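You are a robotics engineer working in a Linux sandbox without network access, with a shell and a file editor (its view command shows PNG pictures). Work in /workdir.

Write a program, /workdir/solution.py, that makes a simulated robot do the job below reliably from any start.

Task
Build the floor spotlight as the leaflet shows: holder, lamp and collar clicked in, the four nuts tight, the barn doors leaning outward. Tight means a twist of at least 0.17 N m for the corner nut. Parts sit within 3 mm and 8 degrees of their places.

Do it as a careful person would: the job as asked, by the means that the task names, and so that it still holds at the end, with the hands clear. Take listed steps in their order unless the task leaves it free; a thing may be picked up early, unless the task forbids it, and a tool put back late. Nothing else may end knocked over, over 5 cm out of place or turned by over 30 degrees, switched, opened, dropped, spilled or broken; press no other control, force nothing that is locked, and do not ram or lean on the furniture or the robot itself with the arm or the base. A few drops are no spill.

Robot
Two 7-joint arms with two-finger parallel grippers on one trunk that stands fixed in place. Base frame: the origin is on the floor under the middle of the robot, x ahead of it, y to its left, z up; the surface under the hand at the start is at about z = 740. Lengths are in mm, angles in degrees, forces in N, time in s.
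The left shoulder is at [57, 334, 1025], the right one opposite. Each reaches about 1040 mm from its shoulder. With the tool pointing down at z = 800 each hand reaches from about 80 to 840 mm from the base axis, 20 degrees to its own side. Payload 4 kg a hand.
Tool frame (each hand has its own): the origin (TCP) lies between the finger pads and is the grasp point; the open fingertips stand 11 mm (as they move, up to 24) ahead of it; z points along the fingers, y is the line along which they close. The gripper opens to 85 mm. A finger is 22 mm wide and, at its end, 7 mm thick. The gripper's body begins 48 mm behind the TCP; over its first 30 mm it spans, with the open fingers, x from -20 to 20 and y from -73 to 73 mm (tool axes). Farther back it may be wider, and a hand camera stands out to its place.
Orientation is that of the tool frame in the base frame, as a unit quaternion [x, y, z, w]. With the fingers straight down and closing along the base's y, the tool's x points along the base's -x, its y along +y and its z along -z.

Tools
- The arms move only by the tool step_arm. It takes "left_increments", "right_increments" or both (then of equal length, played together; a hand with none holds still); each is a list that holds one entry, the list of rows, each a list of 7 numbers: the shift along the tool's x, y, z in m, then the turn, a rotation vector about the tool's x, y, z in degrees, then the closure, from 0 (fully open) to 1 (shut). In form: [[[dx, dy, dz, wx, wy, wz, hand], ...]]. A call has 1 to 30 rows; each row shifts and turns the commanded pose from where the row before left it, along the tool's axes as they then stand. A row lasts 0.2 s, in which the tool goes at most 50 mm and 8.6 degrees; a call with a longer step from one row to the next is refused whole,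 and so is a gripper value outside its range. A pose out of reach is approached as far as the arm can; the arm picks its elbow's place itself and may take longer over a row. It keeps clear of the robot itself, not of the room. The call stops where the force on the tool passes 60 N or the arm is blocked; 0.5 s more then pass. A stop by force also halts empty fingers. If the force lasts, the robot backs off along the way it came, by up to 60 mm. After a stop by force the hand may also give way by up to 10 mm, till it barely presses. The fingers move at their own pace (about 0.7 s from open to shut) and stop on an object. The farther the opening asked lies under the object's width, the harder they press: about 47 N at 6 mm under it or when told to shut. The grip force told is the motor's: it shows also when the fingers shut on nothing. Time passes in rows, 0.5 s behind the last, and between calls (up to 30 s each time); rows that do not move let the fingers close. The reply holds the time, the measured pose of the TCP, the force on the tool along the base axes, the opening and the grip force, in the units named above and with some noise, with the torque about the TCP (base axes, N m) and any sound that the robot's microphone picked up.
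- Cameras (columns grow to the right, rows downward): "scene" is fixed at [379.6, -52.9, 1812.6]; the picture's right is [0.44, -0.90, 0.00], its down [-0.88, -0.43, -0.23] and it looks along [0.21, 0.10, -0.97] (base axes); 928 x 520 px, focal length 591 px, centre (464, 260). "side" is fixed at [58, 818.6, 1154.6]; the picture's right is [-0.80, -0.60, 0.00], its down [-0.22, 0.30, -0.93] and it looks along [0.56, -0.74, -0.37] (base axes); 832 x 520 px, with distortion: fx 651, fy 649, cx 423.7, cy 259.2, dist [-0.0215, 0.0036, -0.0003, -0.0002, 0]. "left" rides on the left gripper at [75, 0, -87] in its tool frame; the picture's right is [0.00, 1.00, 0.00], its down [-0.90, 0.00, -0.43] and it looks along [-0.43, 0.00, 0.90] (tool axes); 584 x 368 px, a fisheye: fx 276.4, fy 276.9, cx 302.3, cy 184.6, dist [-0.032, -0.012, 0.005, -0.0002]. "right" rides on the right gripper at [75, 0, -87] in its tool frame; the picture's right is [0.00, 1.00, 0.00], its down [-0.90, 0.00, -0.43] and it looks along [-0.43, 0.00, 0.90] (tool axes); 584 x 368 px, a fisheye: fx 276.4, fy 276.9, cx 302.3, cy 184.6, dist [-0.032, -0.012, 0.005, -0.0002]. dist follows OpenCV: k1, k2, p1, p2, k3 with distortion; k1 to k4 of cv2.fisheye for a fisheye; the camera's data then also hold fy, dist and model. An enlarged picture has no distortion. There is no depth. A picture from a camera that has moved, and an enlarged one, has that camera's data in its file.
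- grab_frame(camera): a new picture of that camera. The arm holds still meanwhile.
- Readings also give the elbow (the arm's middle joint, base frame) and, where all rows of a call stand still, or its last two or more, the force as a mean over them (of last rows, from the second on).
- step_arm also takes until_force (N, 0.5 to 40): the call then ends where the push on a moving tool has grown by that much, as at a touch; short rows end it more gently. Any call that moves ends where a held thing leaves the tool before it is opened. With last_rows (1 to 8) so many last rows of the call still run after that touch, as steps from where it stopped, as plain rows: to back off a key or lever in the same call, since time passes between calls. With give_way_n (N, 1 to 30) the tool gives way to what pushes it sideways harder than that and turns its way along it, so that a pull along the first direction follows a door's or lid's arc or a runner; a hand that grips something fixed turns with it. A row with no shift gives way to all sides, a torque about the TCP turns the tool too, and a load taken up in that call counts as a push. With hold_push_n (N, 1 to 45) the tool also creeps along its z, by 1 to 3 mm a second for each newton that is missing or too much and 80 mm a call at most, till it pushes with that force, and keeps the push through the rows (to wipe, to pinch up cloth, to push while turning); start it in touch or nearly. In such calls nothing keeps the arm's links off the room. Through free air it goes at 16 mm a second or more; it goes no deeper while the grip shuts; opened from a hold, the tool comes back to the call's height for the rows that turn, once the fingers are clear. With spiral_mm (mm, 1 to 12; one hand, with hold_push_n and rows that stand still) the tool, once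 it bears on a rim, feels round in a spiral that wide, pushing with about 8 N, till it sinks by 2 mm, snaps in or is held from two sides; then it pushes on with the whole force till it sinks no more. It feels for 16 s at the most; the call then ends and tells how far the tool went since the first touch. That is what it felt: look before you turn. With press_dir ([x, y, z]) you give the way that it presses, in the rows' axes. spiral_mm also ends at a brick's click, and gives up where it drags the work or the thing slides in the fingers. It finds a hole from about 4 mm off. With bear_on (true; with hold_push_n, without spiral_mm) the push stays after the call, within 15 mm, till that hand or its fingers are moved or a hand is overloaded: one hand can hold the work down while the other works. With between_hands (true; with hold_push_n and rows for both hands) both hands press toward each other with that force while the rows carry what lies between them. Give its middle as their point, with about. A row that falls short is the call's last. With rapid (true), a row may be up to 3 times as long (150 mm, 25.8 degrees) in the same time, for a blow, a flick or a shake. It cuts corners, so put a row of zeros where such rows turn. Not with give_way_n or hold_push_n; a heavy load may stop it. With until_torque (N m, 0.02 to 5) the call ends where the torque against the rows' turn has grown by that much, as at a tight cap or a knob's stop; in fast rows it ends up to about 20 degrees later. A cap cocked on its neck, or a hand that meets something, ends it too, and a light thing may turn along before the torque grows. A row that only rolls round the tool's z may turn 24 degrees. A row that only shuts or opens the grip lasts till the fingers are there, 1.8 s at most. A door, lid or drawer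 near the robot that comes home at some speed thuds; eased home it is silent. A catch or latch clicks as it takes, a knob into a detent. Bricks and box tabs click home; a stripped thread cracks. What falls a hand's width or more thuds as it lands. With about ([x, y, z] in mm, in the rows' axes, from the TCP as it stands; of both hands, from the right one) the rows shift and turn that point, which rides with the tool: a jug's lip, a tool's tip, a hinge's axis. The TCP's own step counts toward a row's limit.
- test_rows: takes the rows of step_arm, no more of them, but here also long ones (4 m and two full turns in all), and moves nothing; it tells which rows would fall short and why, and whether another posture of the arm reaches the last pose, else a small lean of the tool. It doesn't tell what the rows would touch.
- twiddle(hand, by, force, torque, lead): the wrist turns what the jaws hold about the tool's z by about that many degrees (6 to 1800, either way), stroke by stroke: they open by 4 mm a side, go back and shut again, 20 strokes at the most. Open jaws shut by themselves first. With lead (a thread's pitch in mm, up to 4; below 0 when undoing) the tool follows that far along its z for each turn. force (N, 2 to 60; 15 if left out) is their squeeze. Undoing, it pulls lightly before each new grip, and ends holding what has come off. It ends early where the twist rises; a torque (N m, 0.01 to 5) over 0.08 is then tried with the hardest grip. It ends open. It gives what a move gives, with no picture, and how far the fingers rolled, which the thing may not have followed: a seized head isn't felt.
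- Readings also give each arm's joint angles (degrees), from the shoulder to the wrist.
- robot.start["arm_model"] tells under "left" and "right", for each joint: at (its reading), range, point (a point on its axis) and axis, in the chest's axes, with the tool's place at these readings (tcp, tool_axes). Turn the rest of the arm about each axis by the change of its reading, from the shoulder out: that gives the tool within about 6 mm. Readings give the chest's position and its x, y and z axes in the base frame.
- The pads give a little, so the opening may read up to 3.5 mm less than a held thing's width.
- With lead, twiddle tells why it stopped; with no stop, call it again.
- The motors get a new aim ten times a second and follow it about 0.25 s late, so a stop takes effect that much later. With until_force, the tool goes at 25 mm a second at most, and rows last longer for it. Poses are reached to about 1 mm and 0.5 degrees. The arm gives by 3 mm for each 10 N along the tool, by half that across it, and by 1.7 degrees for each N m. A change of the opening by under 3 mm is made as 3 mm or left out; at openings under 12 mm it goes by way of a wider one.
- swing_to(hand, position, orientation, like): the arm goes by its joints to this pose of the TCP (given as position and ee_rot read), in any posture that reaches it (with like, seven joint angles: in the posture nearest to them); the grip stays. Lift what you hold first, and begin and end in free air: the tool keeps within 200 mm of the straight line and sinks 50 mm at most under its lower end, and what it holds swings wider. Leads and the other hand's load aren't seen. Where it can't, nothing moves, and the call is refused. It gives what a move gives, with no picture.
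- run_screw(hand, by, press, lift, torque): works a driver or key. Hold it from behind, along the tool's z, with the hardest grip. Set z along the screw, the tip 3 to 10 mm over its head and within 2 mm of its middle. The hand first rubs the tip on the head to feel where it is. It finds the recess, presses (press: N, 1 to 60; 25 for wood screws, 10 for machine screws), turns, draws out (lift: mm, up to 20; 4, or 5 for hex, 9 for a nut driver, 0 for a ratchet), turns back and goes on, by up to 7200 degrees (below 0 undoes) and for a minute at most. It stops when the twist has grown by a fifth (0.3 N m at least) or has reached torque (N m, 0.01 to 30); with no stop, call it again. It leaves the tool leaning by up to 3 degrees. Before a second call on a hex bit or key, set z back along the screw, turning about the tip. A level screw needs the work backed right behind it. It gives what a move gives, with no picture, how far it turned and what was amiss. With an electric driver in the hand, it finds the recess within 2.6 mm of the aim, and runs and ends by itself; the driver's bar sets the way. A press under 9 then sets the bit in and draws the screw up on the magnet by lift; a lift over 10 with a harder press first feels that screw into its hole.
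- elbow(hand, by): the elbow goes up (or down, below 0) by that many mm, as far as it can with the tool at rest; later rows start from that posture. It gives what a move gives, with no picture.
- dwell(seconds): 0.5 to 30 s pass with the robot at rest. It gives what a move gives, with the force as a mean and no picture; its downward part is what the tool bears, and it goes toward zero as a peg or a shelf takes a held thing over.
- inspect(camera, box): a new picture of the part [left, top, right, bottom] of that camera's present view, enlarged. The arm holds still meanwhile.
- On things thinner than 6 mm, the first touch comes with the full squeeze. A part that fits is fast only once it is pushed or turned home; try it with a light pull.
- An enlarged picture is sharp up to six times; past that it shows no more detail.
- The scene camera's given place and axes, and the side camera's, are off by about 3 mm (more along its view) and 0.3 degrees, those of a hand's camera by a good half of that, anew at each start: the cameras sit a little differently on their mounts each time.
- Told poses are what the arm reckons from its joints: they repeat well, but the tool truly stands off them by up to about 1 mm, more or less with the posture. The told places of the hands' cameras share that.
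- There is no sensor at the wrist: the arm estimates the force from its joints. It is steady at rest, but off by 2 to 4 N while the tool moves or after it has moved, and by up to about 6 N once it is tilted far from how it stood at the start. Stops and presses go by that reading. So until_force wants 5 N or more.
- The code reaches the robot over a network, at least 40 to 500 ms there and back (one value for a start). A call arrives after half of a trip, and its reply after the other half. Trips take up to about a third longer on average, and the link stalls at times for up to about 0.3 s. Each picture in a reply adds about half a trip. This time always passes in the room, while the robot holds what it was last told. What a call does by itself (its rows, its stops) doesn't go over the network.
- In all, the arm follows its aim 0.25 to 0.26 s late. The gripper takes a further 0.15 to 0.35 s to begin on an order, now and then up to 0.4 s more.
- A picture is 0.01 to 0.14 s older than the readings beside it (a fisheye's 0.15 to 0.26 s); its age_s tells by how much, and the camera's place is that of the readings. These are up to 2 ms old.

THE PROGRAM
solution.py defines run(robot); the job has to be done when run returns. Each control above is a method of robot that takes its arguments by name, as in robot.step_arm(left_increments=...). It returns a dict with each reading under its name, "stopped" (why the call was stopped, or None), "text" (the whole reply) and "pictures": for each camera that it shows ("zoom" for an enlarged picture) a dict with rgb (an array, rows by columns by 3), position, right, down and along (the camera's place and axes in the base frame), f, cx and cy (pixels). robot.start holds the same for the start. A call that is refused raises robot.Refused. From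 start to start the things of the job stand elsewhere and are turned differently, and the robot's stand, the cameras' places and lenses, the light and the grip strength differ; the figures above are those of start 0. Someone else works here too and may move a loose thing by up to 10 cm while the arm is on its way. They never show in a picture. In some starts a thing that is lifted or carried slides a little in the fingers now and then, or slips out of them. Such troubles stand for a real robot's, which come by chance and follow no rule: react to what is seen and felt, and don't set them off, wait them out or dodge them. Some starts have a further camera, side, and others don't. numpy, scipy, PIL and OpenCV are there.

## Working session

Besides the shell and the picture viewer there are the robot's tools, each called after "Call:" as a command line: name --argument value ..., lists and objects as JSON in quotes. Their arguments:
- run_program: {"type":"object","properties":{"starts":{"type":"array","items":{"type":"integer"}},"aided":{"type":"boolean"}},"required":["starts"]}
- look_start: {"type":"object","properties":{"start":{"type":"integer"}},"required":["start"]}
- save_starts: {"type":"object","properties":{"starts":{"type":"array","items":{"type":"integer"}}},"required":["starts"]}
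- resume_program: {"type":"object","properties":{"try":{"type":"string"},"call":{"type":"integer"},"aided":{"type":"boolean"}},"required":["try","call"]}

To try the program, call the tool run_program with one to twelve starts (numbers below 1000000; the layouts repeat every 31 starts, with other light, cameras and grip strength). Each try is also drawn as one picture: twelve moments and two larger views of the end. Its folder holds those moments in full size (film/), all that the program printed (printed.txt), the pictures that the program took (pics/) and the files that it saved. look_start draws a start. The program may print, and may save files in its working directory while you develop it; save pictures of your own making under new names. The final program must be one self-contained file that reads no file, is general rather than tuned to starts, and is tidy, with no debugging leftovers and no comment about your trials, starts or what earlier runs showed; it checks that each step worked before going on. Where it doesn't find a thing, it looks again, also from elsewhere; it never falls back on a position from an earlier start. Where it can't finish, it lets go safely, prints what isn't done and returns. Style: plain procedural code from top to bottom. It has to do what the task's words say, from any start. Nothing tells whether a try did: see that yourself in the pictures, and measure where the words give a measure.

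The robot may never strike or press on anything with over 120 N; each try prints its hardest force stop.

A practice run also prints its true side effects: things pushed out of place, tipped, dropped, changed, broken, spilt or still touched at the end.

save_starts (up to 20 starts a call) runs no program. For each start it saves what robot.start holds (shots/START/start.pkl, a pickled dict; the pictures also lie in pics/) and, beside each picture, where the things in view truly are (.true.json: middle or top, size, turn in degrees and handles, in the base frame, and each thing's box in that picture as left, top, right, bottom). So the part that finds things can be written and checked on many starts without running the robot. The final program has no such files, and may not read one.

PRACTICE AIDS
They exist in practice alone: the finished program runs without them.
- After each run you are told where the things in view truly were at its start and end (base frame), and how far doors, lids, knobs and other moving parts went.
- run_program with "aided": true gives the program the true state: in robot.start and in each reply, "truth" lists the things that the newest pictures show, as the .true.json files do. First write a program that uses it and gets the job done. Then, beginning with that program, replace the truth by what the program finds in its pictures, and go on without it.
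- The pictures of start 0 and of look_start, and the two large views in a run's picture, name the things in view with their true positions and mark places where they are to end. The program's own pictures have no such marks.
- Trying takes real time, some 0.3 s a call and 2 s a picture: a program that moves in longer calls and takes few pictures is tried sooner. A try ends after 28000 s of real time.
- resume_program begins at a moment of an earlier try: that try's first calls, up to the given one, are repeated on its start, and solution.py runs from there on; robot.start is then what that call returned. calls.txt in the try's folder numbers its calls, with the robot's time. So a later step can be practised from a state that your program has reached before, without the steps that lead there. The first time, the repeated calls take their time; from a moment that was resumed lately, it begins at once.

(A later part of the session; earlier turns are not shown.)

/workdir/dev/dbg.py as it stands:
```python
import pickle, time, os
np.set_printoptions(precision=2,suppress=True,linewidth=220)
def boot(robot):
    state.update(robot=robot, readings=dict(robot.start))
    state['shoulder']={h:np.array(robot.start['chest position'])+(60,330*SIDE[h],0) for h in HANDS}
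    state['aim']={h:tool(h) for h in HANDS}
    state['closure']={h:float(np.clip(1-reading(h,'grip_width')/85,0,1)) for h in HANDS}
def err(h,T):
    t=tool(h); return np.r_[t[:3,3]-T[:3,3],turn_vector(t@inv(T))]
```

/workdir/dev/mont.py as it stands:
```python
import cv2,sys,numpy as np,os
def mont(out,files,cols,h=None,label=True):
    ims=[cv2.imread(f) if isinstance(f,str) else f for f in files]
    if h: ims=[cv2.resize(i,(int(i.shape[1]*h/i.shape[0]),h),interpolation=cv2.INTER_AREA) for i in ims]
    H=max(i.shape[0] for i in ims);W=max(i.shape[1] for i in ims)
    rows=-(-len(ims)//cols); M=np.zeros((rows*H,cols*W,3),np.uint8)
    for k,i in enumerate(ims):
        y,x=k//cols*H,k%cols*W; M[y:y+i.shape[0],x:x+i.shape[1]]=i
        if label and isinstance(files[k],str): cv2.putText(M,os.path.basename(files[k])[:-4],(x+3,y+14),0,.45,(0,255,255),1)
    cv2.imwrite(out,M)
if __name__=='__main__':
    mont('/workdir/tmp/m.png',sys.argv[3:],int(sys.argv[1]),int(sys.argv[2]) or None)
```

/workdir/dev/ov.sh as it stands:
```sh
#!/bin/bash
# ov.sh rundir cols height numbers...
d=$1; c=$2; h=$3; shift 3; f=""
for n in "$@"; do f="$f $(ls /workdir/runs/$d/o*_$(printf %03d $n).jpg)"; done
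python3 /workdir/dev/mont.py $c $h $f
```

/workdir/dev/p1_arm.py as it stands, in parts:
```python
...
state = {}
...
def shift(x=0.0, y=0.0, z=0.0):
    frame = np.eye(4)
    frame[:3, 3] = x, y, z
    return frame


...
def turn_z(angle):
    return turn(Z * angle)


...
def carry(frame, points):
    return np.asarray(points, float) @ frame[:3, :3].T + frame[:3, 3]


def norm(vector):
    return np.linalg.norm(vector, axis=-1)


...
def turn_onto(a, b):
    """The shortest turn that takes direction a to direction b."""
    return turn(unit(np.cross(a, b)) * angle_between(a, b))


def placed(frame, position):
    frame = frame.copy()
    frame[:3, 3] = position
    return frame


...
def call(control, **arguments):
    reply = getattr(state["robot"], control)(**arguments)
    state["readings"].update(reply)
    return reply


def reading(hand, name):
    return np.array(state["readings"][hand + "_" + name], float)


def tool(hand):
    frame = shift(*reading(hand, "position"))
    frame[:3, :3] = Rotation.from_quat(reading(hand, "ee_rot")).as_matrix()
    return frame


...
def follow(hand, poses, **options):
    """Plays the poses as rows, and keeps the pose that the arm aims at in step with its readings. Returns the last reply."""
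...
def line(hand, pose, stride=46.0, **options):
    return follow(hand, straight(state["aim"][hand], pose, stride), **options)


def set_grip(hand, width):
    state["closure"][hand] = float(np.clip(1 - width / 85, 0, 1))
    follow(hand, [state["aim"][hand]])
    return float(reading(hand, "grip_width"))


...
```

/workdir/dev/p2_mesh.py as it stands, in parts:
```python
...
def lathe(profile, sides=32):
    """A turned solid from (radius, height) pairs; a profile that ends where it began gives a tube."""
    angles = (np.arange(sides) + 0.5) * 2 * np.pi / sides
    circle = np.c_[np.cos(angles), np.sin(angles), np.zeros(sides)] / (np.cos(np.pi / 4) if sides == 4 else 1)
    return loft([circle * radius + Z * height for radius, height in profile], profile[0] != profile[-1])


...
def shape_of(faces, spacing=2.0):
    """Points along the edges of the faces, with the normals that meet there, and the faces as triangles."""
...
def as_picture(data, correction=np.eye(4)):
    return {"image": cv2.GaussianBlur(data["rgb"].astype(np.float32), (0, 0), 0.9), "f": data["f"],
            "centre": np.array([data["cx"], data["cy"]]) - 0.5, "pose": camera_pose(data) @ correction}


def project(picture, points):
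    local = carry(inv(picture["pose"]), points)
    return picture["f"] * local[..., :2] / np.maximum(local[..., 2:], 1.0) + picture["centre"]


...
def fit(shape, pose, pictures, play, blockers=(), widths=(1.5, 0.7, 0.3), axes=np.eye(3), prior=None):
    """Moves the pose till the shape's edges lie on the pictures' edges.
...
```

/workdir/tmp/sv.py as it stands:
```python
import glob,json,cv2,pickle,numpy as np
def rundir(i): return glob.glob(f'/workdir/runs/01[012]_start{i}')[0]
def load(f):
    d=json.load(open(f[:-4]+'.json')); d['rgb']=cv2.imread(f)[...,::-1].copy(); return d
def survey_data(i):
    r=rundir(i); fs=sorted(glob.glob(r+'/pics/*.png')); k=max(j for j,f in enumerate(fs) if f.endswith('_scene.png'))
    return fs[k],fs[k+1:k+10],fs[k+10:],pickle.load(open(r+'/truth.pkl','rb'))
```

View /workdir/runs/015_start0/film.png

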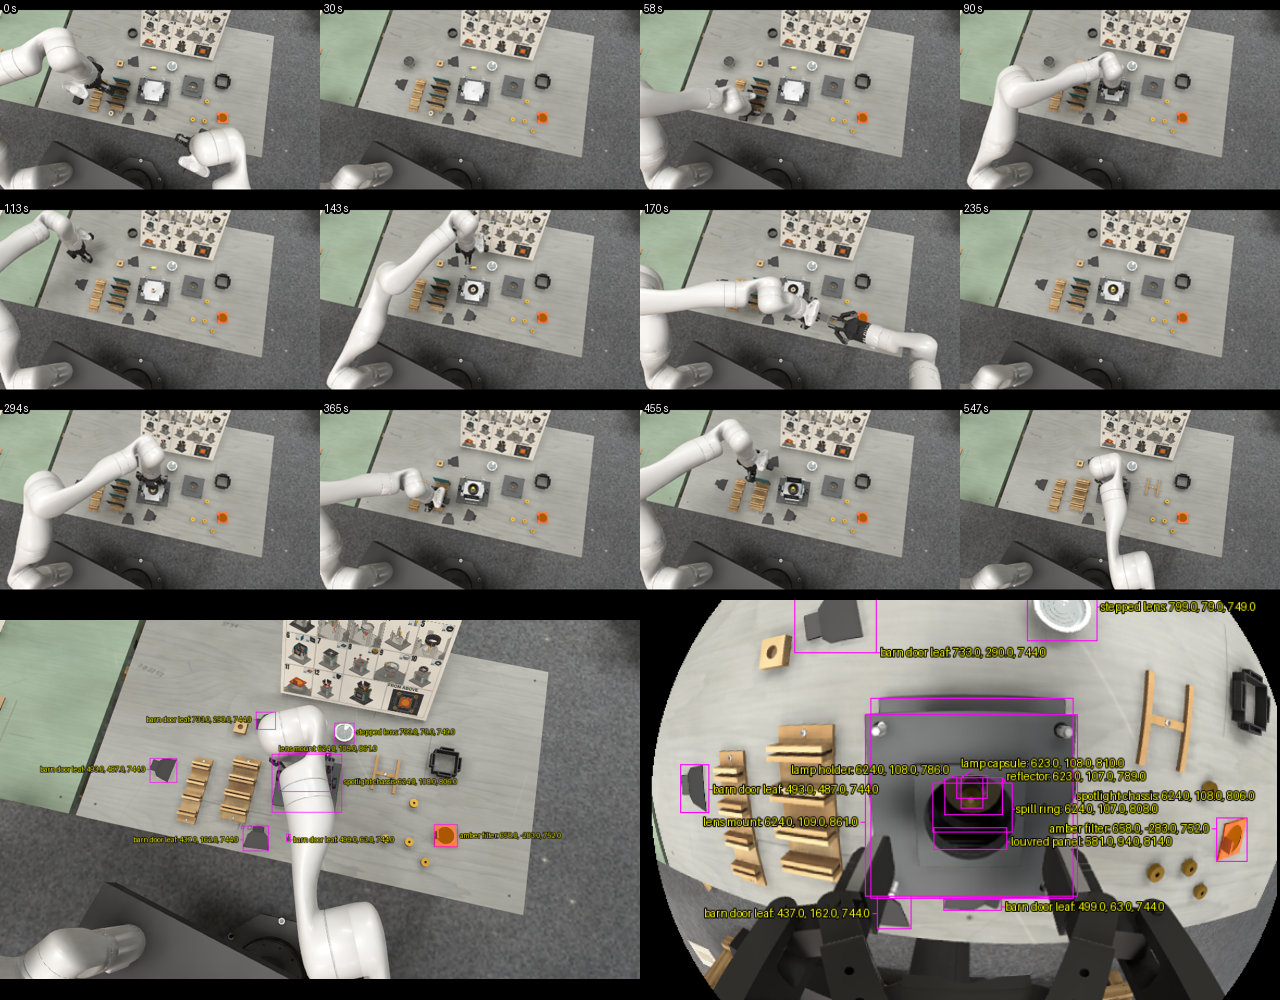

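```bash
cd /workdir && grep -A4 -e "^STEP 2" runs/015_start0/log.txt | grep plan; dev/ov.sh 015_start0 3 480 15 16 22 41 42 58; python3 - <<'EOF'
import pickle
for f in ('p1_arm','p2_mesh','p3_parts','p4_find','p5_plan','dbg'): exec(open(f'/workdir/dev/{f}.py').read())
s=pickle.load(open('/workdir/runs/015_start0/ck0103.pkl','rb')); print(s['hold']['grip'])
EOF
```

```text
  plan 8.3 first:left lean0 w13 gap22 gc1.0 taken w15 1.2s
  plan 5.4 first:left lean0 w13 gap17 gc1.0 taken w15 1.1s
  plan 5.2 first:left lean180 w13 gap0 gc1.0 taken w15 0.7s
  plan 0.0 last:right lean8 w15 gap8 gc0.9  0.0s
{'frame': array([[ 0.99,  0.  ,  0.13,  1.8 ],
       [ 0.  , -1.  , -0.  , -0.19],
       [ 0.13,  0.  , -0.99, 51.75],
       [ 0.  ,  0.  ,  0.  ,  1.  ]]), 'width': np.float64(14.871672920607157), 'cost': np.float64(0.9463879308887062)}
```

View /workdir/tmp/m.png

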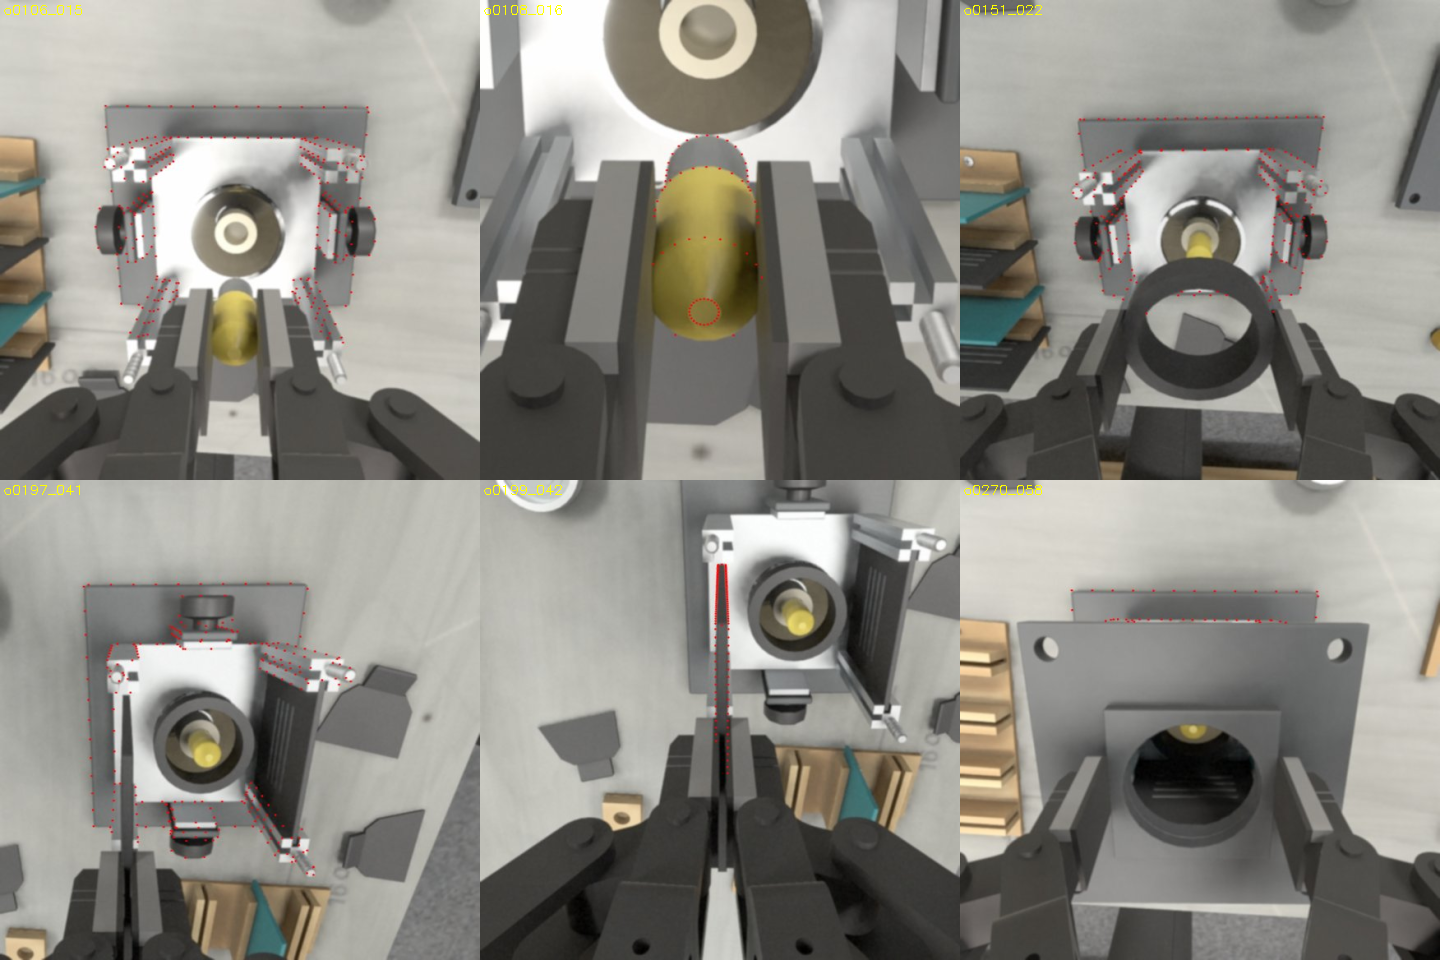

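```bash
cd /workdir && cat dev/p1_arm.py dev/dbg.py > solution.py && cat >> solution.py <<'EOF'
def show(r,h='right'):
    t=r['text']; i=t.find('chest axes'); print(reading(h,'position'),reading(h,'ft_force'),reading(h,'torque'),reading(h,'grip_width'),t[t.find('\n',i):][:260].replace('\n',' | '))
def run(robot):
    boot(robot); h='right'; state['closure'][h]=1
    set_grip(h,24); show(line(h,shift(z=35)@tool(h)))
    set_grip(h,0)
    top=np.array([623.2,108.9,740+33.6+13+43-.3]); T=tool(h); T=turn_onto(T[:3,2],-Z)@T
    G=placed(T,top+Z*24.1)
    for d in (12,8,6): show(line(h,shift(z=d)@G))
    for f in (6,12,18,25,32,40):
        r=line(h,shift(z=-25)@G,2,until_force=f); print(f,end=' '); show(r)
        if 'snap' in r['text']: break
    show(line(h,shift(z=20)@G))
    print(call('grab_frame',camera='scene')['truth'][-1])
EOF
```

```text
(no output)
```

Call:
resume_program --try "runs/015_start0" --call 113 --aided true

```text
start 0: the program ran to its end; ended at 231 s after 14 calls; force stops 0; side effects: none; picture: runs/016_start0/film.png
truly, at the start (base frame, mm): spotlight chassis middle [624.0, 108.0, 806.0], turned -72.0 degrees; reflector middle [621.0, 503.0, 755.0], turned 59.0 degrees; spill ring middle [886.0, 372.0, 750.0], turned 56.0 degrees; louvred panel middle [473.0, 249.0, 786.0], turned -77.0 degrees; plain panel middle [514.0, 259.0, 786.0], turned -77.0 degrees; louvred panel middle [555.0, 269.0, 786.0], turned -77.0 degrees; plain panel middle [596.0, 278.0, 786.0], turned -77.0 degrees; lens mount middle [743.0, -72.0, 755.0], turned -77.0 degrees; stepped lens middle [799.0, 79.0, 749.0], turned 167.0 degrees; amber filter middle [658.0, -283.0, 752.0], turned -155.0 degrees; barn door leaf middle [437.0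, 162.0, 744.0], turned -72.0 degrees; barn door leaf middle [733.0, 290.0, 744.0], turned 31.0 degrees; barn door leaf middle [499.0, 63.0, 744.0], turned -175.0 degrees; barn door leaf middle [493.0, 487.0, 744.0], turned 9.0 degrees; lamp holder middle [421.0, 254.0, 752.0], turned -21.0 degrees; lamp capsule middle [747.0, 174.0, 747.0], turned 23.0 degrees
truly, at the end (base frame, mm): spotlight chassis middle [624.0, 108.0, 806.0], turned -72.0 degrees; reflector middle [624.0, 108.0, 789.0], turned 2.0 degrees; spill ring middle [886.0, 372.0, 750.0], turned 56.0 degrees; louvred panel middle [473.0, 249.0, 786.0], turned -77.0 degrees; plain panel middle [514.0, 259.0, 786.0], turned -77.0 degrees; louvred panel middle [555.0, 269.0, 786.0], turned -77.0 degrees; plain panel middle [596.0, 278.0, 786.0], turned -77.0 degrees; lens mount middle [743.0, -72.0, 755.0], turned -77.0 degrees; stepped lens middle [799.0, 79.0, 749.0], turned 167.0 degrees; amber filter middle [658.0, -283.0, 752.0], turned -155.0 degrees; barn door leaf middle [437.0, 162.0, 744.0], turned -72.0 degrees; barn door leaf middle [733.0, 290.0, 744.0], turned 31.0 degrees; barn door leaf middle [499.0, 63.0, 744.0], turned -175.0 degrees; barn door leaf middle [493.0, 487.0, 744.0], turned 9.0 degrees; lamp holder middle [624.0, 108.0, 786.0], turned -19.0 degrees; lamp capsule middle [624.0, 108.0, 810.0], turned -174.0 degrees
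[624.7 108.7 869.6] [ 0.   0.3 -1.1] [-0.12  0.21  0.22] 24.4 ]
[623.4 109.5 866. ] [ 2.5  1.  -0.6] [-0.1   0.44  0.07] 0.0 ]
[622.8 108.8 861.3] [0.9 1.3 0.8] [-0.12  0.15 -0.07] 0.0 ]
[622.6 109.  859.2] [1.8 1.7 1.3] [-0.17  0.23  0.02] 0.0 ]
6 [623.1 109.5 855.8] [0.7 2.  1.3] [-0.3   0.16  0.08] 0.0  | stopped in row 5 (right hand): the force on the tool changed by as much as was asked; the commanded pose now lies on the row's line, as far along as the tool got
12 [624.1 109.6 855.4] [0.8 2.4 2.8] [-0.46  0.19  0.16] 0.0  | stopped in row 7 (right hand): the force on the tool changed by as much as was asked; the commanded pose now lies on the row's line, as far along as the tool got
18 [623.8 110.1 855.2] [-0.1  1.   2.3] [-0.16  0.14  0.3 ] 0.0  | stopped in row 10 (right hand): the force on the tool changed by as much as was asked; the commanded pose now lies on the row's line, as far along as the tool got
25 [624.5 110.5 854.8] [0.  1.5 3.3] [-0.2   0.11  0.17] 0.0  | stopped in row 14 (right hand): the force on the tool changed by as much as was asked; the commanded pose now lies on the row's line, as far along as the tool got
32 [625.5 111.6 853.2] [ 0.4  2.4 28.8] [-0.25  0.22  0.06] 0.0 ]
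40 [627.2 112.6 854.9] [0.9 0.4 5.8] [0.04 0.18 0.04] 0.0  | stops so far: 1 | stopped in row 13 (right hand): the arm was blocked; the commanded pose is now the measured one
[622.8 108.8 869.3] [0.  2.4 0.4] [-0.31  0.17 -0.01] 0.0  | stops so far: 1
{'name': 'lamp capsule', 'centre': [624.0, 108.0, 810.0], 'size': [15.0, 15.0, 43.0], 'yaw': -174.0, 'tilt': 0, 'foot_top_z': [788.0, 831.0]}
```

```bash
cd /workdir && ls runs/005_start0/pics/*.png runs/003_start3/pics/*.png runs/006_start0/pics/*.png | head -80 | tr '\n' ' '; python3 dev/mont.py 6 200 $(ls runs/005_start0/pics/*zoom.png | head -30)
```

```text
runs/003_start3/pics/000_left.png runs/003_start3/pics/000_right.png runs/003_start3/pics/000_scene.png runs/003_start3/pics/000_side.png runs/003_start3/pics/001_zoom.png runs/003_start3/pics/002_zoom.png runs/003_start3/pics/003_zoom.png runs/003_start3/pics/004_zoom.png runs/003_start3/pics/005_zoom.png runs/003_start3/pics/006_zoom.png runs/003_start3/pics/007_zoom.png runs/003_start3/pics/008_zoom.png runs/003_start3/pics/009_zoom.png runs/005_start0/pics/000_left.png runs/005_start0/pics/000_right.png runs/005_start0/pics/000_scene.png runs/005_start0/pics/000_side.png runs/005_start0/pics/020_zoom.png runs/005_start0/pics/021_zoom.png runs/005_start0/pics/023_zoom.png runs/005_start0/pics/024_zoom.png runs/005_start0/pics/027_zoom.png runs/005_start0/pics/028_zoom.png runs/005_start0/pics/031_zoom.png runs/005_start0/pics/032_zoom.png runs/005_start0/pics/035_zoom.png runs/005_start0/pics/036_zoom.png runs/005_start0/pics/037_side.png runs/005_start0/pics/038_left.png runs/006_start0/pics/000_left.png runs/006_start0/pics/000_right.png runs/006_start0/pics/000_scene.png runs/006_start0/pics/000_side.png runs/006_start0/pics/008_zoom.png runs/006_start0/pics/016_zoom.png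 runs/006_start0/pics/023_zoom.png runs/006_start0/pics/031_zoom.png runs/006_start0/pics/039_zoom.png runs/006_start0/pics/047_zoom.png runs/006_start0/pics/055_zoom.png runs/006_start0/pics/063_zoom.png runs/006_start0/pics/071_zoom.png runs/006_start0/pics/078_zoom.png runs/006_start0/pics/085_zoom.png runs/006_start0/pics/092_zoom.png runs/006_start0/pics/099_zoom.png runs/006_start0/pics/106_zoom.png runs/006_start0/pics/112_zoom.png runs/006_start0/pics/117_zoom.png runs/006_start0/pics/123_zoom.png runs/006_start0/pics/130_zoom.png runs/006_start0/pics/137_zoom.png runs/006_start0/pics/144_zoom.png runs/006_start0/pics/150_zoom.png runs/006_start0/pics/157_zoom.png runs/006_start0/pics/163_zoom.png runs/006_start0/pics/169_zoom.png runs/006_start0/pics/173_zoom.png runs/006_start0/pics/178_zoom.png runs/006_start0/pics/183_zoom.png runs/006_start0/pics/190_zoom.png runs/006_start0/pics/196_zoom.png runs/006_start0/pics/203_zoom.png runs/006_start0/pics/210_zoom.png runs/006_start0/pics/216_zoom.png runs/006_start0/pics/223_zoom.png runs/006_start0/pics/230_zoom.png runs/006_start0/pics/238_zoom.png runs/006_start0/pics/244_zoom.png runs/006_start0/pics/251_zoom.png runs/006_start0/pics/257_zoom.png runs/006_start0/pics/263_zoom.png runs/006_start0/pics/270_zoom.png runs/006_start0/pics/276_zoom.png runs/006_start0/pics/283_zoom.png runs/006_start0/pics/289_zoom.png runs/006_start0/pics/292_scene.png runs/006_start0/pics/293_zoom.png runs/006_start0/pics/294_zoom.png runs/006_start0/pics/295_zoom.png 
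```

View /workdir/tmp/m.png

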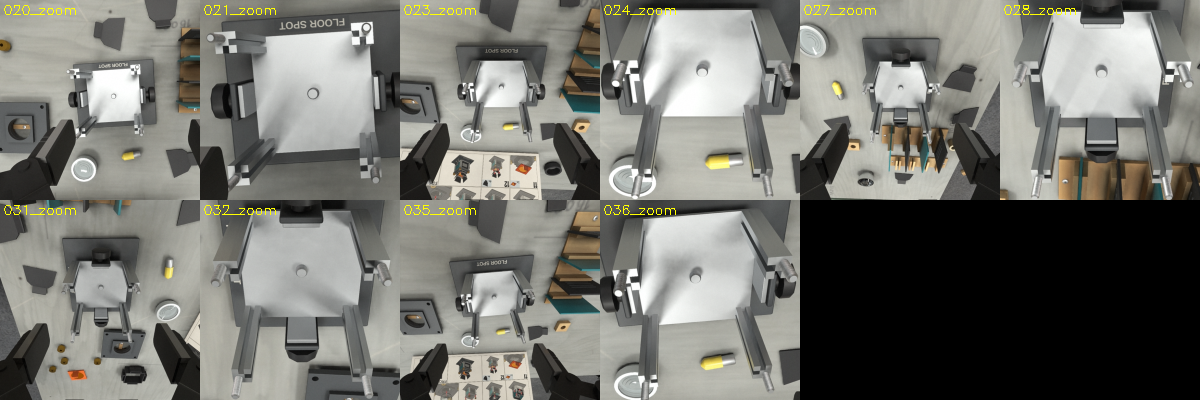

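```bash
cd /workdir && python3 dev/mont.py 3 300 runs/003_start3/pics/00[1-9]_zoom.png
```

```text
(no output)
```

View /workdir/tmp/m.png

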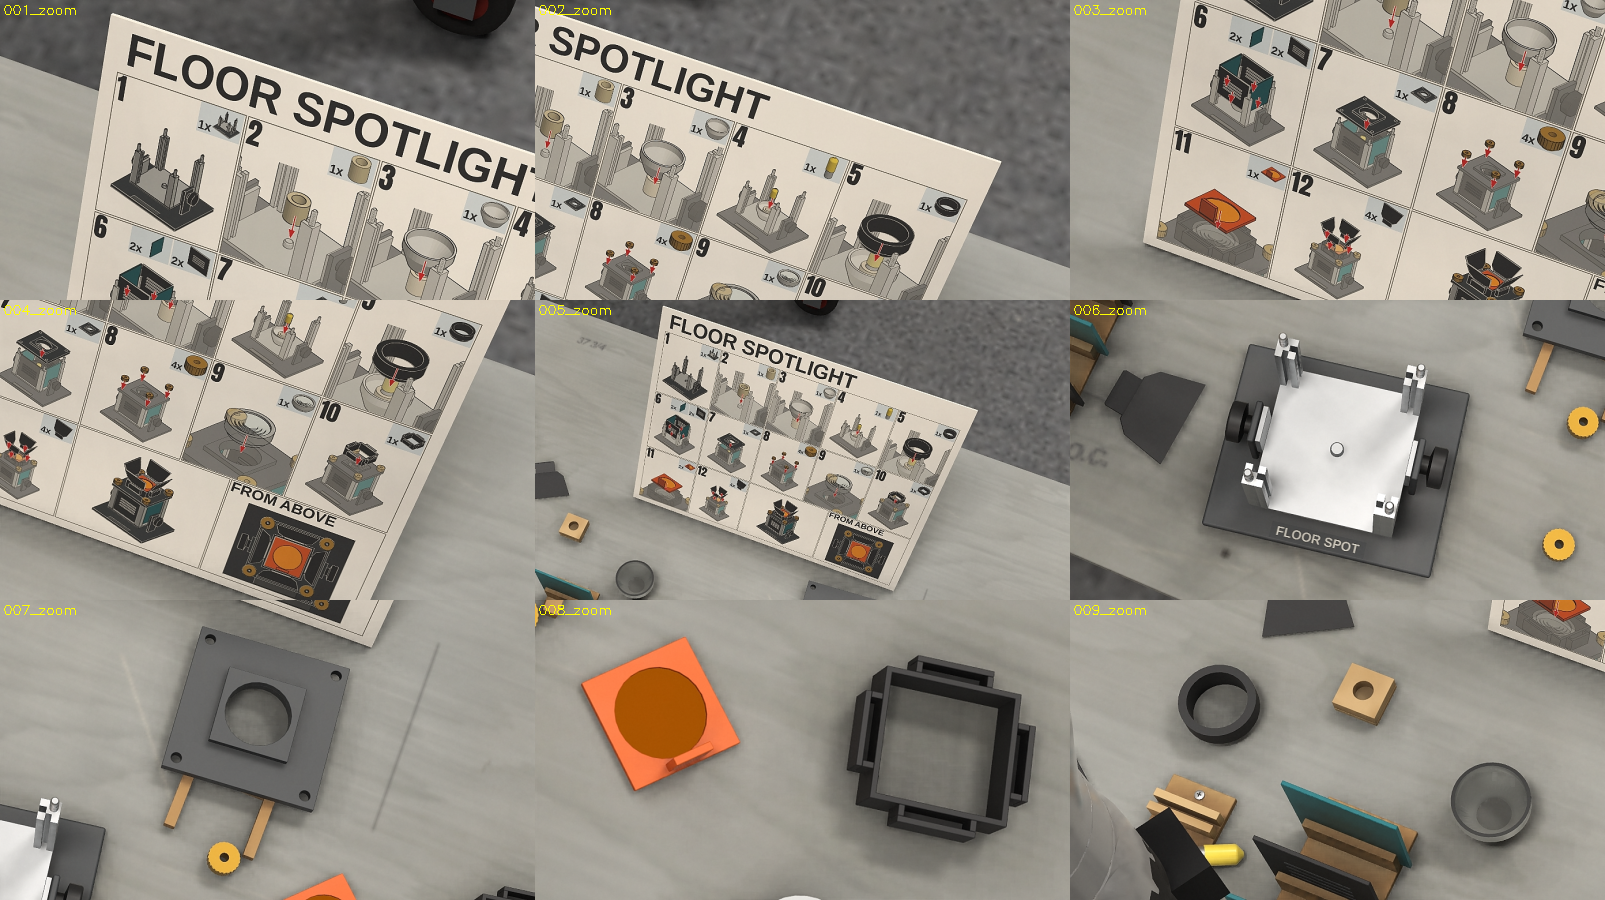

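```bash
cd /workdir && tail -3 runs/016_start0/calls.txt; cat dev/p1_arm.py dev/dbg.py > solution.py && cat >> solution.py <<'EOF'
def show(r,h='right'):
    t=r['text']; i=t.find('chest axes'); print(reading(h,'position'),reading(h,'ft_force'),reading(h,'torque'),reading(h,'grip_width'),t[t.find('\n',i):][:200].replace('\n',' | '))
def lamp(): print([t for t in call('grab_frame',camera='scene')['truth'] if 'lamp' in t['name']])
def run(robot):
    boot(robot); h='right'; state['closure'][h]=1
    set_grip(h,24); 
    top=np.array([623.2,108.9,740+33.6+13+43-.3]); T=tool(h); T=turn_onto(T[:3,2],-Z)@T
    G=placed(T,top+Z*24.1)
    for d in (-14,-15): show(line(h,shift(z=d)@G,4))
    set_grip(h,0); G=tool(h)
    for d in (3,6,9): show(line(h,shift(z=d)@G,2))
    lamp()
    show(line(h,shift(z=-5)@G,2,until_force=6))
    for f in (15,25,35,45):
        show(follow(h,[state['aim'][h]]*10,hold_push_n=f,give_way_n=3))
    lamp()
    show(follow(h,[state['aim'][h]]*10,hold_push_n=1))
    set_grip(h,24);show(line(h,shift(z=20)@G)); lamp()
EOF
```

```text
125 229.7 s step_arm
126 230.7 s step_arm
127 231.1 s grab_frame
```

Call:
resume_program --try "runs/016_start0" --call 126 --aided true

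```text
start 0: the program ran to its end; ended at 262 s after 18 calls; force stops 0; side effects: none; picture: runs/017_start0/film.png
truly, at the start (base frame, mm): spotlight chassis middle [624.0, 108.0, 806.0], turned -72.0 degrees; reflector middle [621.0, 503.0, 755.0], turned 59.0 degrees; spill ring middle [886.0, 372.0, 750.0], turned 56.0 degrees; louvred panel middle [473.0, 249.0, 786.0], turned -77.0 degrees; plain panel middle [514.0, 259.0, 786.0], turned -77.0 degrees; louvred panel middle [555.0, 269.0, 786.0], turned -77.0 degrees; plain panel middle [596.0, 278.0, 786.0], turned -77.0 degrees; lens mount middle [743.0, -72.0, 755.0], turned -77.0 degrees; stepped lens middle [799.0, 79.0, 749.0], turned 167.0 degrees; amber filter middle [658.0, -283.0, 752.0], turned -155.0 degrees; barn door leaf middle [437.0, 162.0, 744.0], turned -72.0 degrees; barn door leaf middle [733.0, 290.0, 744.0], turned 31.0 degrees; barn door leaf middle [499.0, 63.0, 744.0], turned -175.0 degrees; barn door leaf middle [493.0, 487.0, 744.0], turned 9.0 degrees; lamp holder middle [421.0, 254.0, 752.0], turned -21.0 degrees; lamp capsule middle [747.0, 174.0, 747.0], turned 23.0 degrees
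truly, at the end (base frame, mm): spotlight chassis middle [624.0, 108.0, 806.0], turned -72.0 degrees; reflector middle [624.0, 108.0, 789.0], turned 2.0 degrees; spill ring middle [886.0, 372.0, 750.0], turned 56.0 degrees; louvred panel middle [473.0, 249.0, 786.0], turned -77.0 degrees; plain panel middle [514.0, 259.0, 786.0], turned -77.0 degrees; louvred panel middle [555.0, 269.0, 786.0], turned -77.0 degrees; plain panel middle [596.0, 278.0, 786.0], turned -77.0 degrees; lens mount middle [743.0, -72.0, 755.0], turned -77.0 degrees; stepped lens middle [799.0, 79.0, 749.0], turned 167.0 degrees; amber filter middle [658.0, -283.0, 752.0], turned -155.0 degrees; barn door leaf middle [437.0, 162.0, 744.0], turned -72.0 degrees; barn door leaf middle [733.0, 290.0, 744.0], turned 31.0 degrees; barn door leaf middle [499.0, 63.0, 744.0], turned -175.0 degrees; barn door leaf middle [493.0, 487.0, 744.0], turned 9.0 degrees; lamp holder middle [624.0, 108.0, 786.0], turned -19.0 degrees; lamp capsule middle [624.0, 108.0, 810.0], turned -169.0 degrees
[623.1 108.7 840.2] [0.8 0.3 1.1] [-0.07  0.18  0.03] 24.0  | stops so far: 1
[623.1 108.5 838.5] [1.  0.8 1.1] [-0.18  0.2   0.06] 24.0  | stops so far: 1
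[623.4 108.9 842.7] [0.1 0.7 1.2] [-0.19  0.08 -0.01] 14.8  | stops so far: 1
[623.2 108.9 844.5] [0.2 1.3 0.8] [-0.21  0.12 -0.02] 14.8  | stops so far: 1
[622.9 108.2 847.5] [ 0.7  1.5 -0.3] [-0.27  0.13 -0.02] 14.8  | stops so far: 1
[{'name': 'lamp holder', 'centre': [624.0, 108.0, 786.0], 'size': [24.0, 24.0, 24.0], 'yaw': -19.0, 'tilt': 0, 'foot_top_z': [774.0, 798.0]}, {'name': 'lamp capsule', 'centre': [623.0, 108.0, 819.0], 'size': [15.0, 15.0, 43.0], 'yaw': -174.0, 'tilt': 1, 'foot_top_z': [797.0, 840.0]}]
[623.2 108.7 838.5] [-0.7  0.3  4.9] [-0.29  0.14  0.14] 14.8  | stops so far: 1
[623.3 108.6 838.4] [-1.4 -0.6 14.6] [-0.38  0.2   0.14] 14.8  | stops so far: 1
[624.  108.5 838.1] [-1.4 -0.4 25. ] [-0.34  0.09  0.12] 14.8  | stops so far: 1
[626.1 109.1 831.9] [-1.1 -1.5 32. ] [-0.3   0.16  0.11] 14.8  | stops so far: 1
[626.8 108.9 823.3] [-0.7  0.   3. ] [-0.43  0.36  0.28] 14.8  | stops so far: 2 | stopped in row 10 (right hand): the arm was blocked (hand on something outside); the commanded pose is now the measured one
[{'name': 'lamp holder', 'centre': [624.0, 108.0, 786.0], 'size': [24.0, 24.0, 24.0], 'yaw': -19.0, 'tilt': 0, 'foot_top_z': [774.0, 798.0]}, {'name': 'lamp capsule', 'centre': [626.0, 108.0, 810.0], 'size': [15.0, 15.0, 43.0], 'yaw': -171.0, 'tilt': 7, 'foot_top_z': [788.0, 833.0]}]
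[626.8 109.  823.4] [-0.5  0.3  0.6] [-0.43  0.34  0.28] 14.8  | stops so far: 2
[623.2 108.9 858.4] [1.7 0.7 0.5] [-0.14  0.15  0.05] 24.0  | stops so far: 2
[{'name': 'lamp holder', 'centre': [624.0, 108.0, 786.0], 'size': [24.0, 24.0, 24.0], 'yaw': -19.0, 'tilt': 0, 'foot_top_z': [774.0, 798.0]}, {'name': 'lamp capsule', 'centre': [624.0, 108.0, 810.0], 'size': [15.0, 15.0, 43.0], 'yaw': -169.0, 'tilt': 0, 'foot_top_z': [788.0, 831.0]}]
```

```bash
cd /workdir && cat > tmp/d1.py <<'EOF'
for f in ('p1_arm','p2_mesh','p3_parts','p4_find','p5_plan','p6_see','dbg'): exec(open(f'/workdir/dev/{f}.py').read())
import sys,glob; sys.path[:0]=['/workdir/tmp','/workdir/dev']
from sv import *
from mont import mont
s=pickle.load(open('/workdir/runs/015_start0/ck0103.pkl','rb')); ims=[]
for n,h in ((108,'right'),(106,'right'),(65,'left'),(67,'left')):
    p=as_picture(load(f'/workdir/runs/015_start0/pics/{n:03d}_zoom.png'),s['correction'][h])
    t=[t for t in s['things'] if t['kind']=='holder'][0]
    pose,sc=fit(shape_of(lathe([(12,0),(12,24),(7.1,24),(7.1,23.9)],24)),t['pose'],[p],(2,2,.3,.1,.1,.1))
    c=project(p,carry(pose,Z*20)); r=p['f']*16/norm(pose[:3,3]-p['pose'][:3,3]); k=250/r
    M=np.array([[k,0,250-k*c[0]],[0,k,250-k*c[1]]]); im=cv2.warpAffine(load(f'/workdir/runs/015_start0/pics/{n:03d}_zoom.png')['rgb'][...,::-1],M,(500,500),flags=cv2.INTER_CUBIC)
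    for z,col in ((24,(0,0,255)),(14,(0,255,0)),(12,(255,0,0)),(10,(255,0,255))):
        for a in np.arange(0,6.28,.26):
            u=M@np.r_[project(p,carry(pose,(7.1*np.cos(a),7.1*np.sin(a),z))),1]; cv2.circle(im,(int(u[0]),int(u[1])),1,col,-1)
    ims.append(im)
mont('/workdir/tmp/m.png',ims,4)
EOF
python3 tmp/d1.py
```

```text
Traceback (most recent call last):
  File "/workdir/tmp/d1.py", line 7, in <module>
    p=as_picture(load(f'/workdir/runs/015_start0/pics/{n:03d}_zoom.png'),s['correction'][h])
                 ~~~~^^^^^^^^^^^^^^^^^^^^^^^^^^^^^^^^^^^^^^^^^^^^^^^^^^^
  File "/workdir/tmp/sv.py", line 4, in load
    d=json.load(open(f[:-4]+'.json')); d['rgb']=cv2.imread(f)[...,::-1].copy(); return d
                ~~~~^^^^^^^^^^^^^^^^
FileNotFoundError: [Errno 2] No such file or directory: '/workdir/runs/015_start0/pics/108_zoom.json'
```

View /workdir/tmp/m.png

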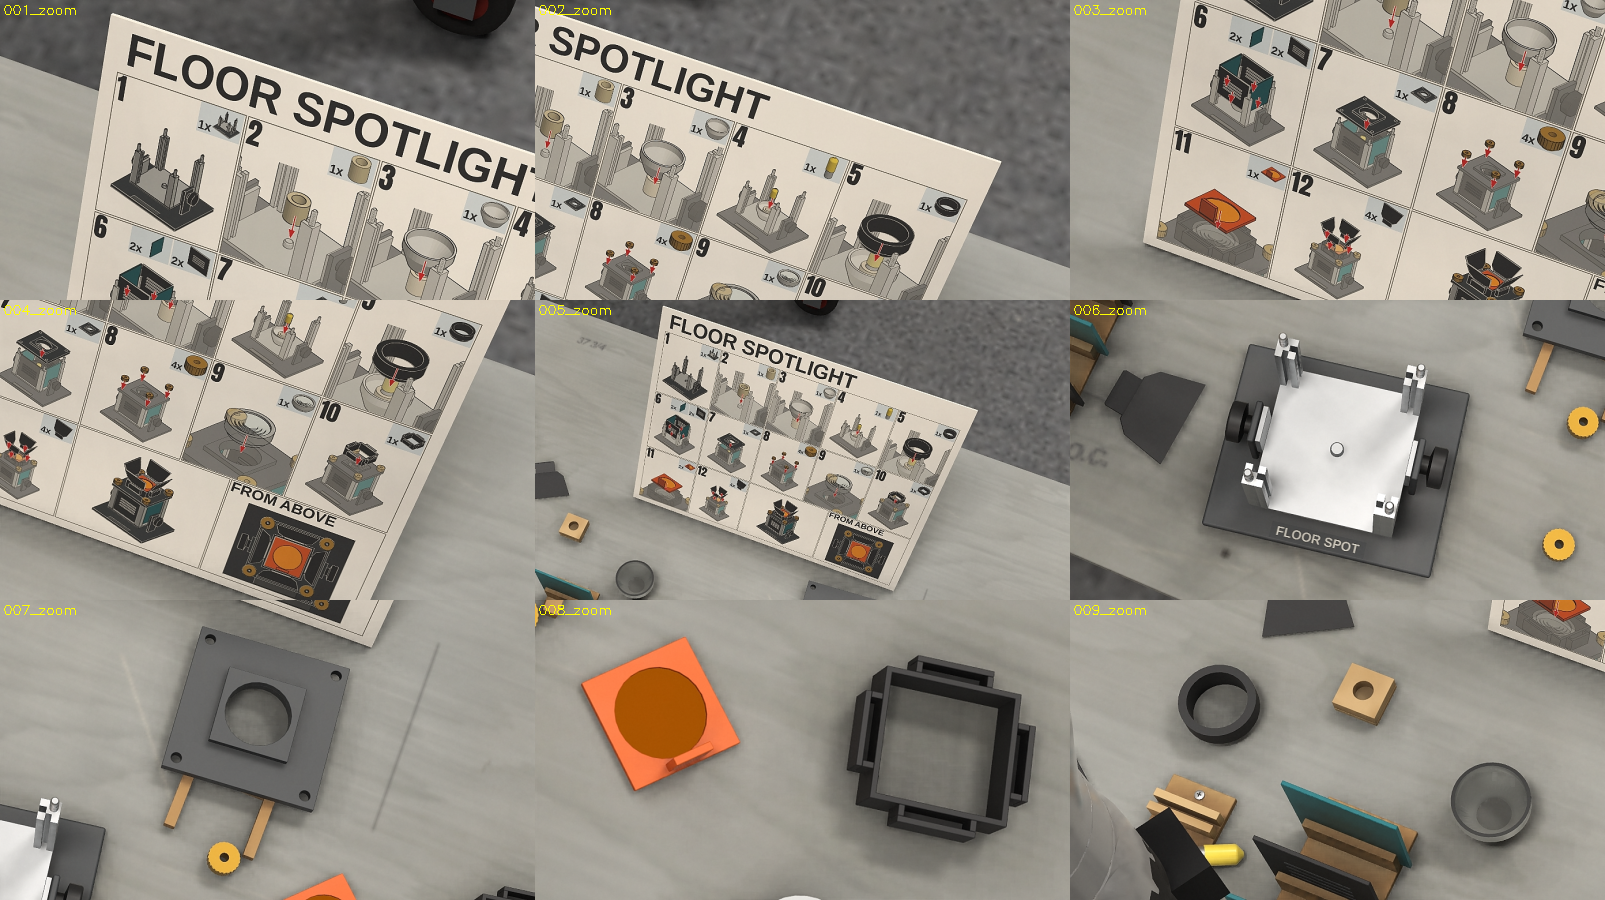

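```bash
cd /workdir && ls runs/015_start0/pics/*.png | xargs -n1 basename | tr '\n' ' ' | cut -c1-900; grep -n inspect runs/015_start0/calls.txt | cut -d: -f1 | tr '\n' ' '
```

```text
000_left.png 000_right.png 000_scene.png 000_side.png 003_zoom.png 007_zoom.png 010_zoom.png 014_zoom.png 023_zoom.png 024_zoom.png 025_zoom.png 026_zoom.png 027_zoom.png 028_zoom.png 030_zoom.png 031_zoom.png 032_zoom.png 038_zoom.png 046_zoom.png 050_zoom.png 052_zoom.png 069_zoom.png 077_zoom.png 082_zoom.png 084_zoom.png 097_zoom.png 106_zoom.png 109_zoom.png 114_zoom.png 127_zoom.png 131_zoom.png 133_zoom.png 151_zoom.png 159_zoom.png 163_zoom.png 170_zoom.png 178_zoom.png 182_zoom.png 184_zoom.png 196_zoom.png 204_zoom.png 207_zoom.png 209_zoom.png 221_zoom.png 229_zoom.png 232_zoom.png 234_zoom.png 248_zoom.png 255_zoom.png 259_zoom.png 261_zoom.png 273_zoom.png 280_zoom.png 283_zoom.png 285_zoom.png 301_zoom.png 308_zoom.png 312_zoom.png 314_zoom.png 
3 6 9 12 19 20 21 22 23 24 25 26 27 31 38 41 43 55 62 65 67 78 85 88 92 103 106 108 124 131 134 141 148 151 153 164 171 174 176 187 194 197 199 211 218 221 223 234 241 244 246 260 267 270 272 
```

```bash
cd /workdir && cat >> tmp/sv.py <<'EOF'
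def pic(run,n):
    calls=[int(l.split()[0]) for l in open(f'/workdir/runs/{run}/calls.txt') if 'inspect' in l]
    fs=sorted(glob.glob(f'/workdir/runs/{run}/pics/*_zoom.png'),key=lambda f:int(f.split('/')[-1].split('_')[0]))
    return load(fs[calls.index(n)-len(calls)])
EOF
sed -i "s#load(f'/workdir/runs/015_start0/pics/{n:03d}_zoom.png')#pic('015_start0',n)#g" tmp/d1.py; python3 tmp/d1.py
```

```text
(no output)
```

View /workdir/tmp/m.png

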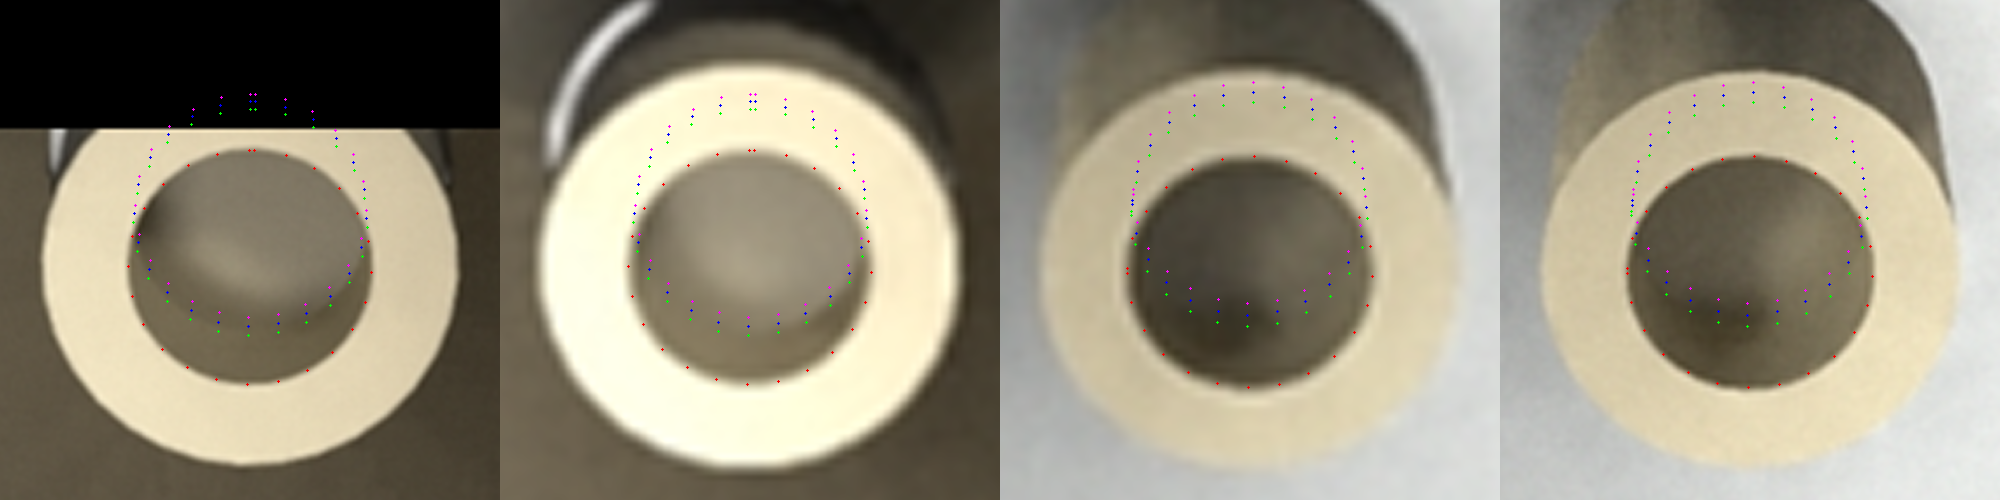

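```bash
cd /workdir && cat dev/p1_arm.py dev/dbg.py > solution.py && cat >> solution.py <<'EOF'
def show(r,h='right'):
    t=r['text']; i=t.find('chest axes'); print(reading(h,'position'),reading(h,'ft_force'),reading(h,'torque'),reading(h,'grip_width'),t[t.find('\n',i):][:200].replace('\n',' | '), 'SNAP' if 'heard' in t else ''); return 'heard' in t
def lamp(): print([t for t in call('grab_frame',camera='scene')['truth'] if 'capsule' in t['name']])
def run(robot):
    boot(robot); h='right'; state['closure'][h]=1
    set_grip(h,24); 
    top=np.array([623.2,108.9,740+33.6+13+43-.3]); T=tool(h); T=turn_onto(T[:3,2],-Z)@T
    G=placed(T,top+Z*24.1)
    for d in (-14,-15): show(line(h,shift(z=d)@G,4))
    set_grip(h,0); G=tool(h)
    show(follow(h,[state['aim'][h]]*6,hold_push_n=12))
    for a in (1,1,1,-1,-1,-1,-1,-1,-1):
        A=state['aim'][h]
        if show(follow(h,[A@turn_z(a*k*6) for k in range(1,11)],hold_push_n=12)): break
    lamp()
    show(follow(h,[state['aim'][h]]*10,hold_push_n=1))
    set_grip(h,24);show(line(h,shift(z=30)@state['aim'][h])); lamp()
    set_grip(h,0); G=placed(tool(h),top+Z*24.1)
    for d in (8,6): show(line(h,shift(z=d)@G))
    show(line(h,shift(z=-5)@G,2,until_force=6))
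    for f in (20,30,38,45):
        show(follow(h,[state['aim'][h]]*10,hold_push_n=f))
    lamp()
    show(line(h,shift(z=70)@state['aim'][h])); lamp()
EOF
```

```text
(no output)
```

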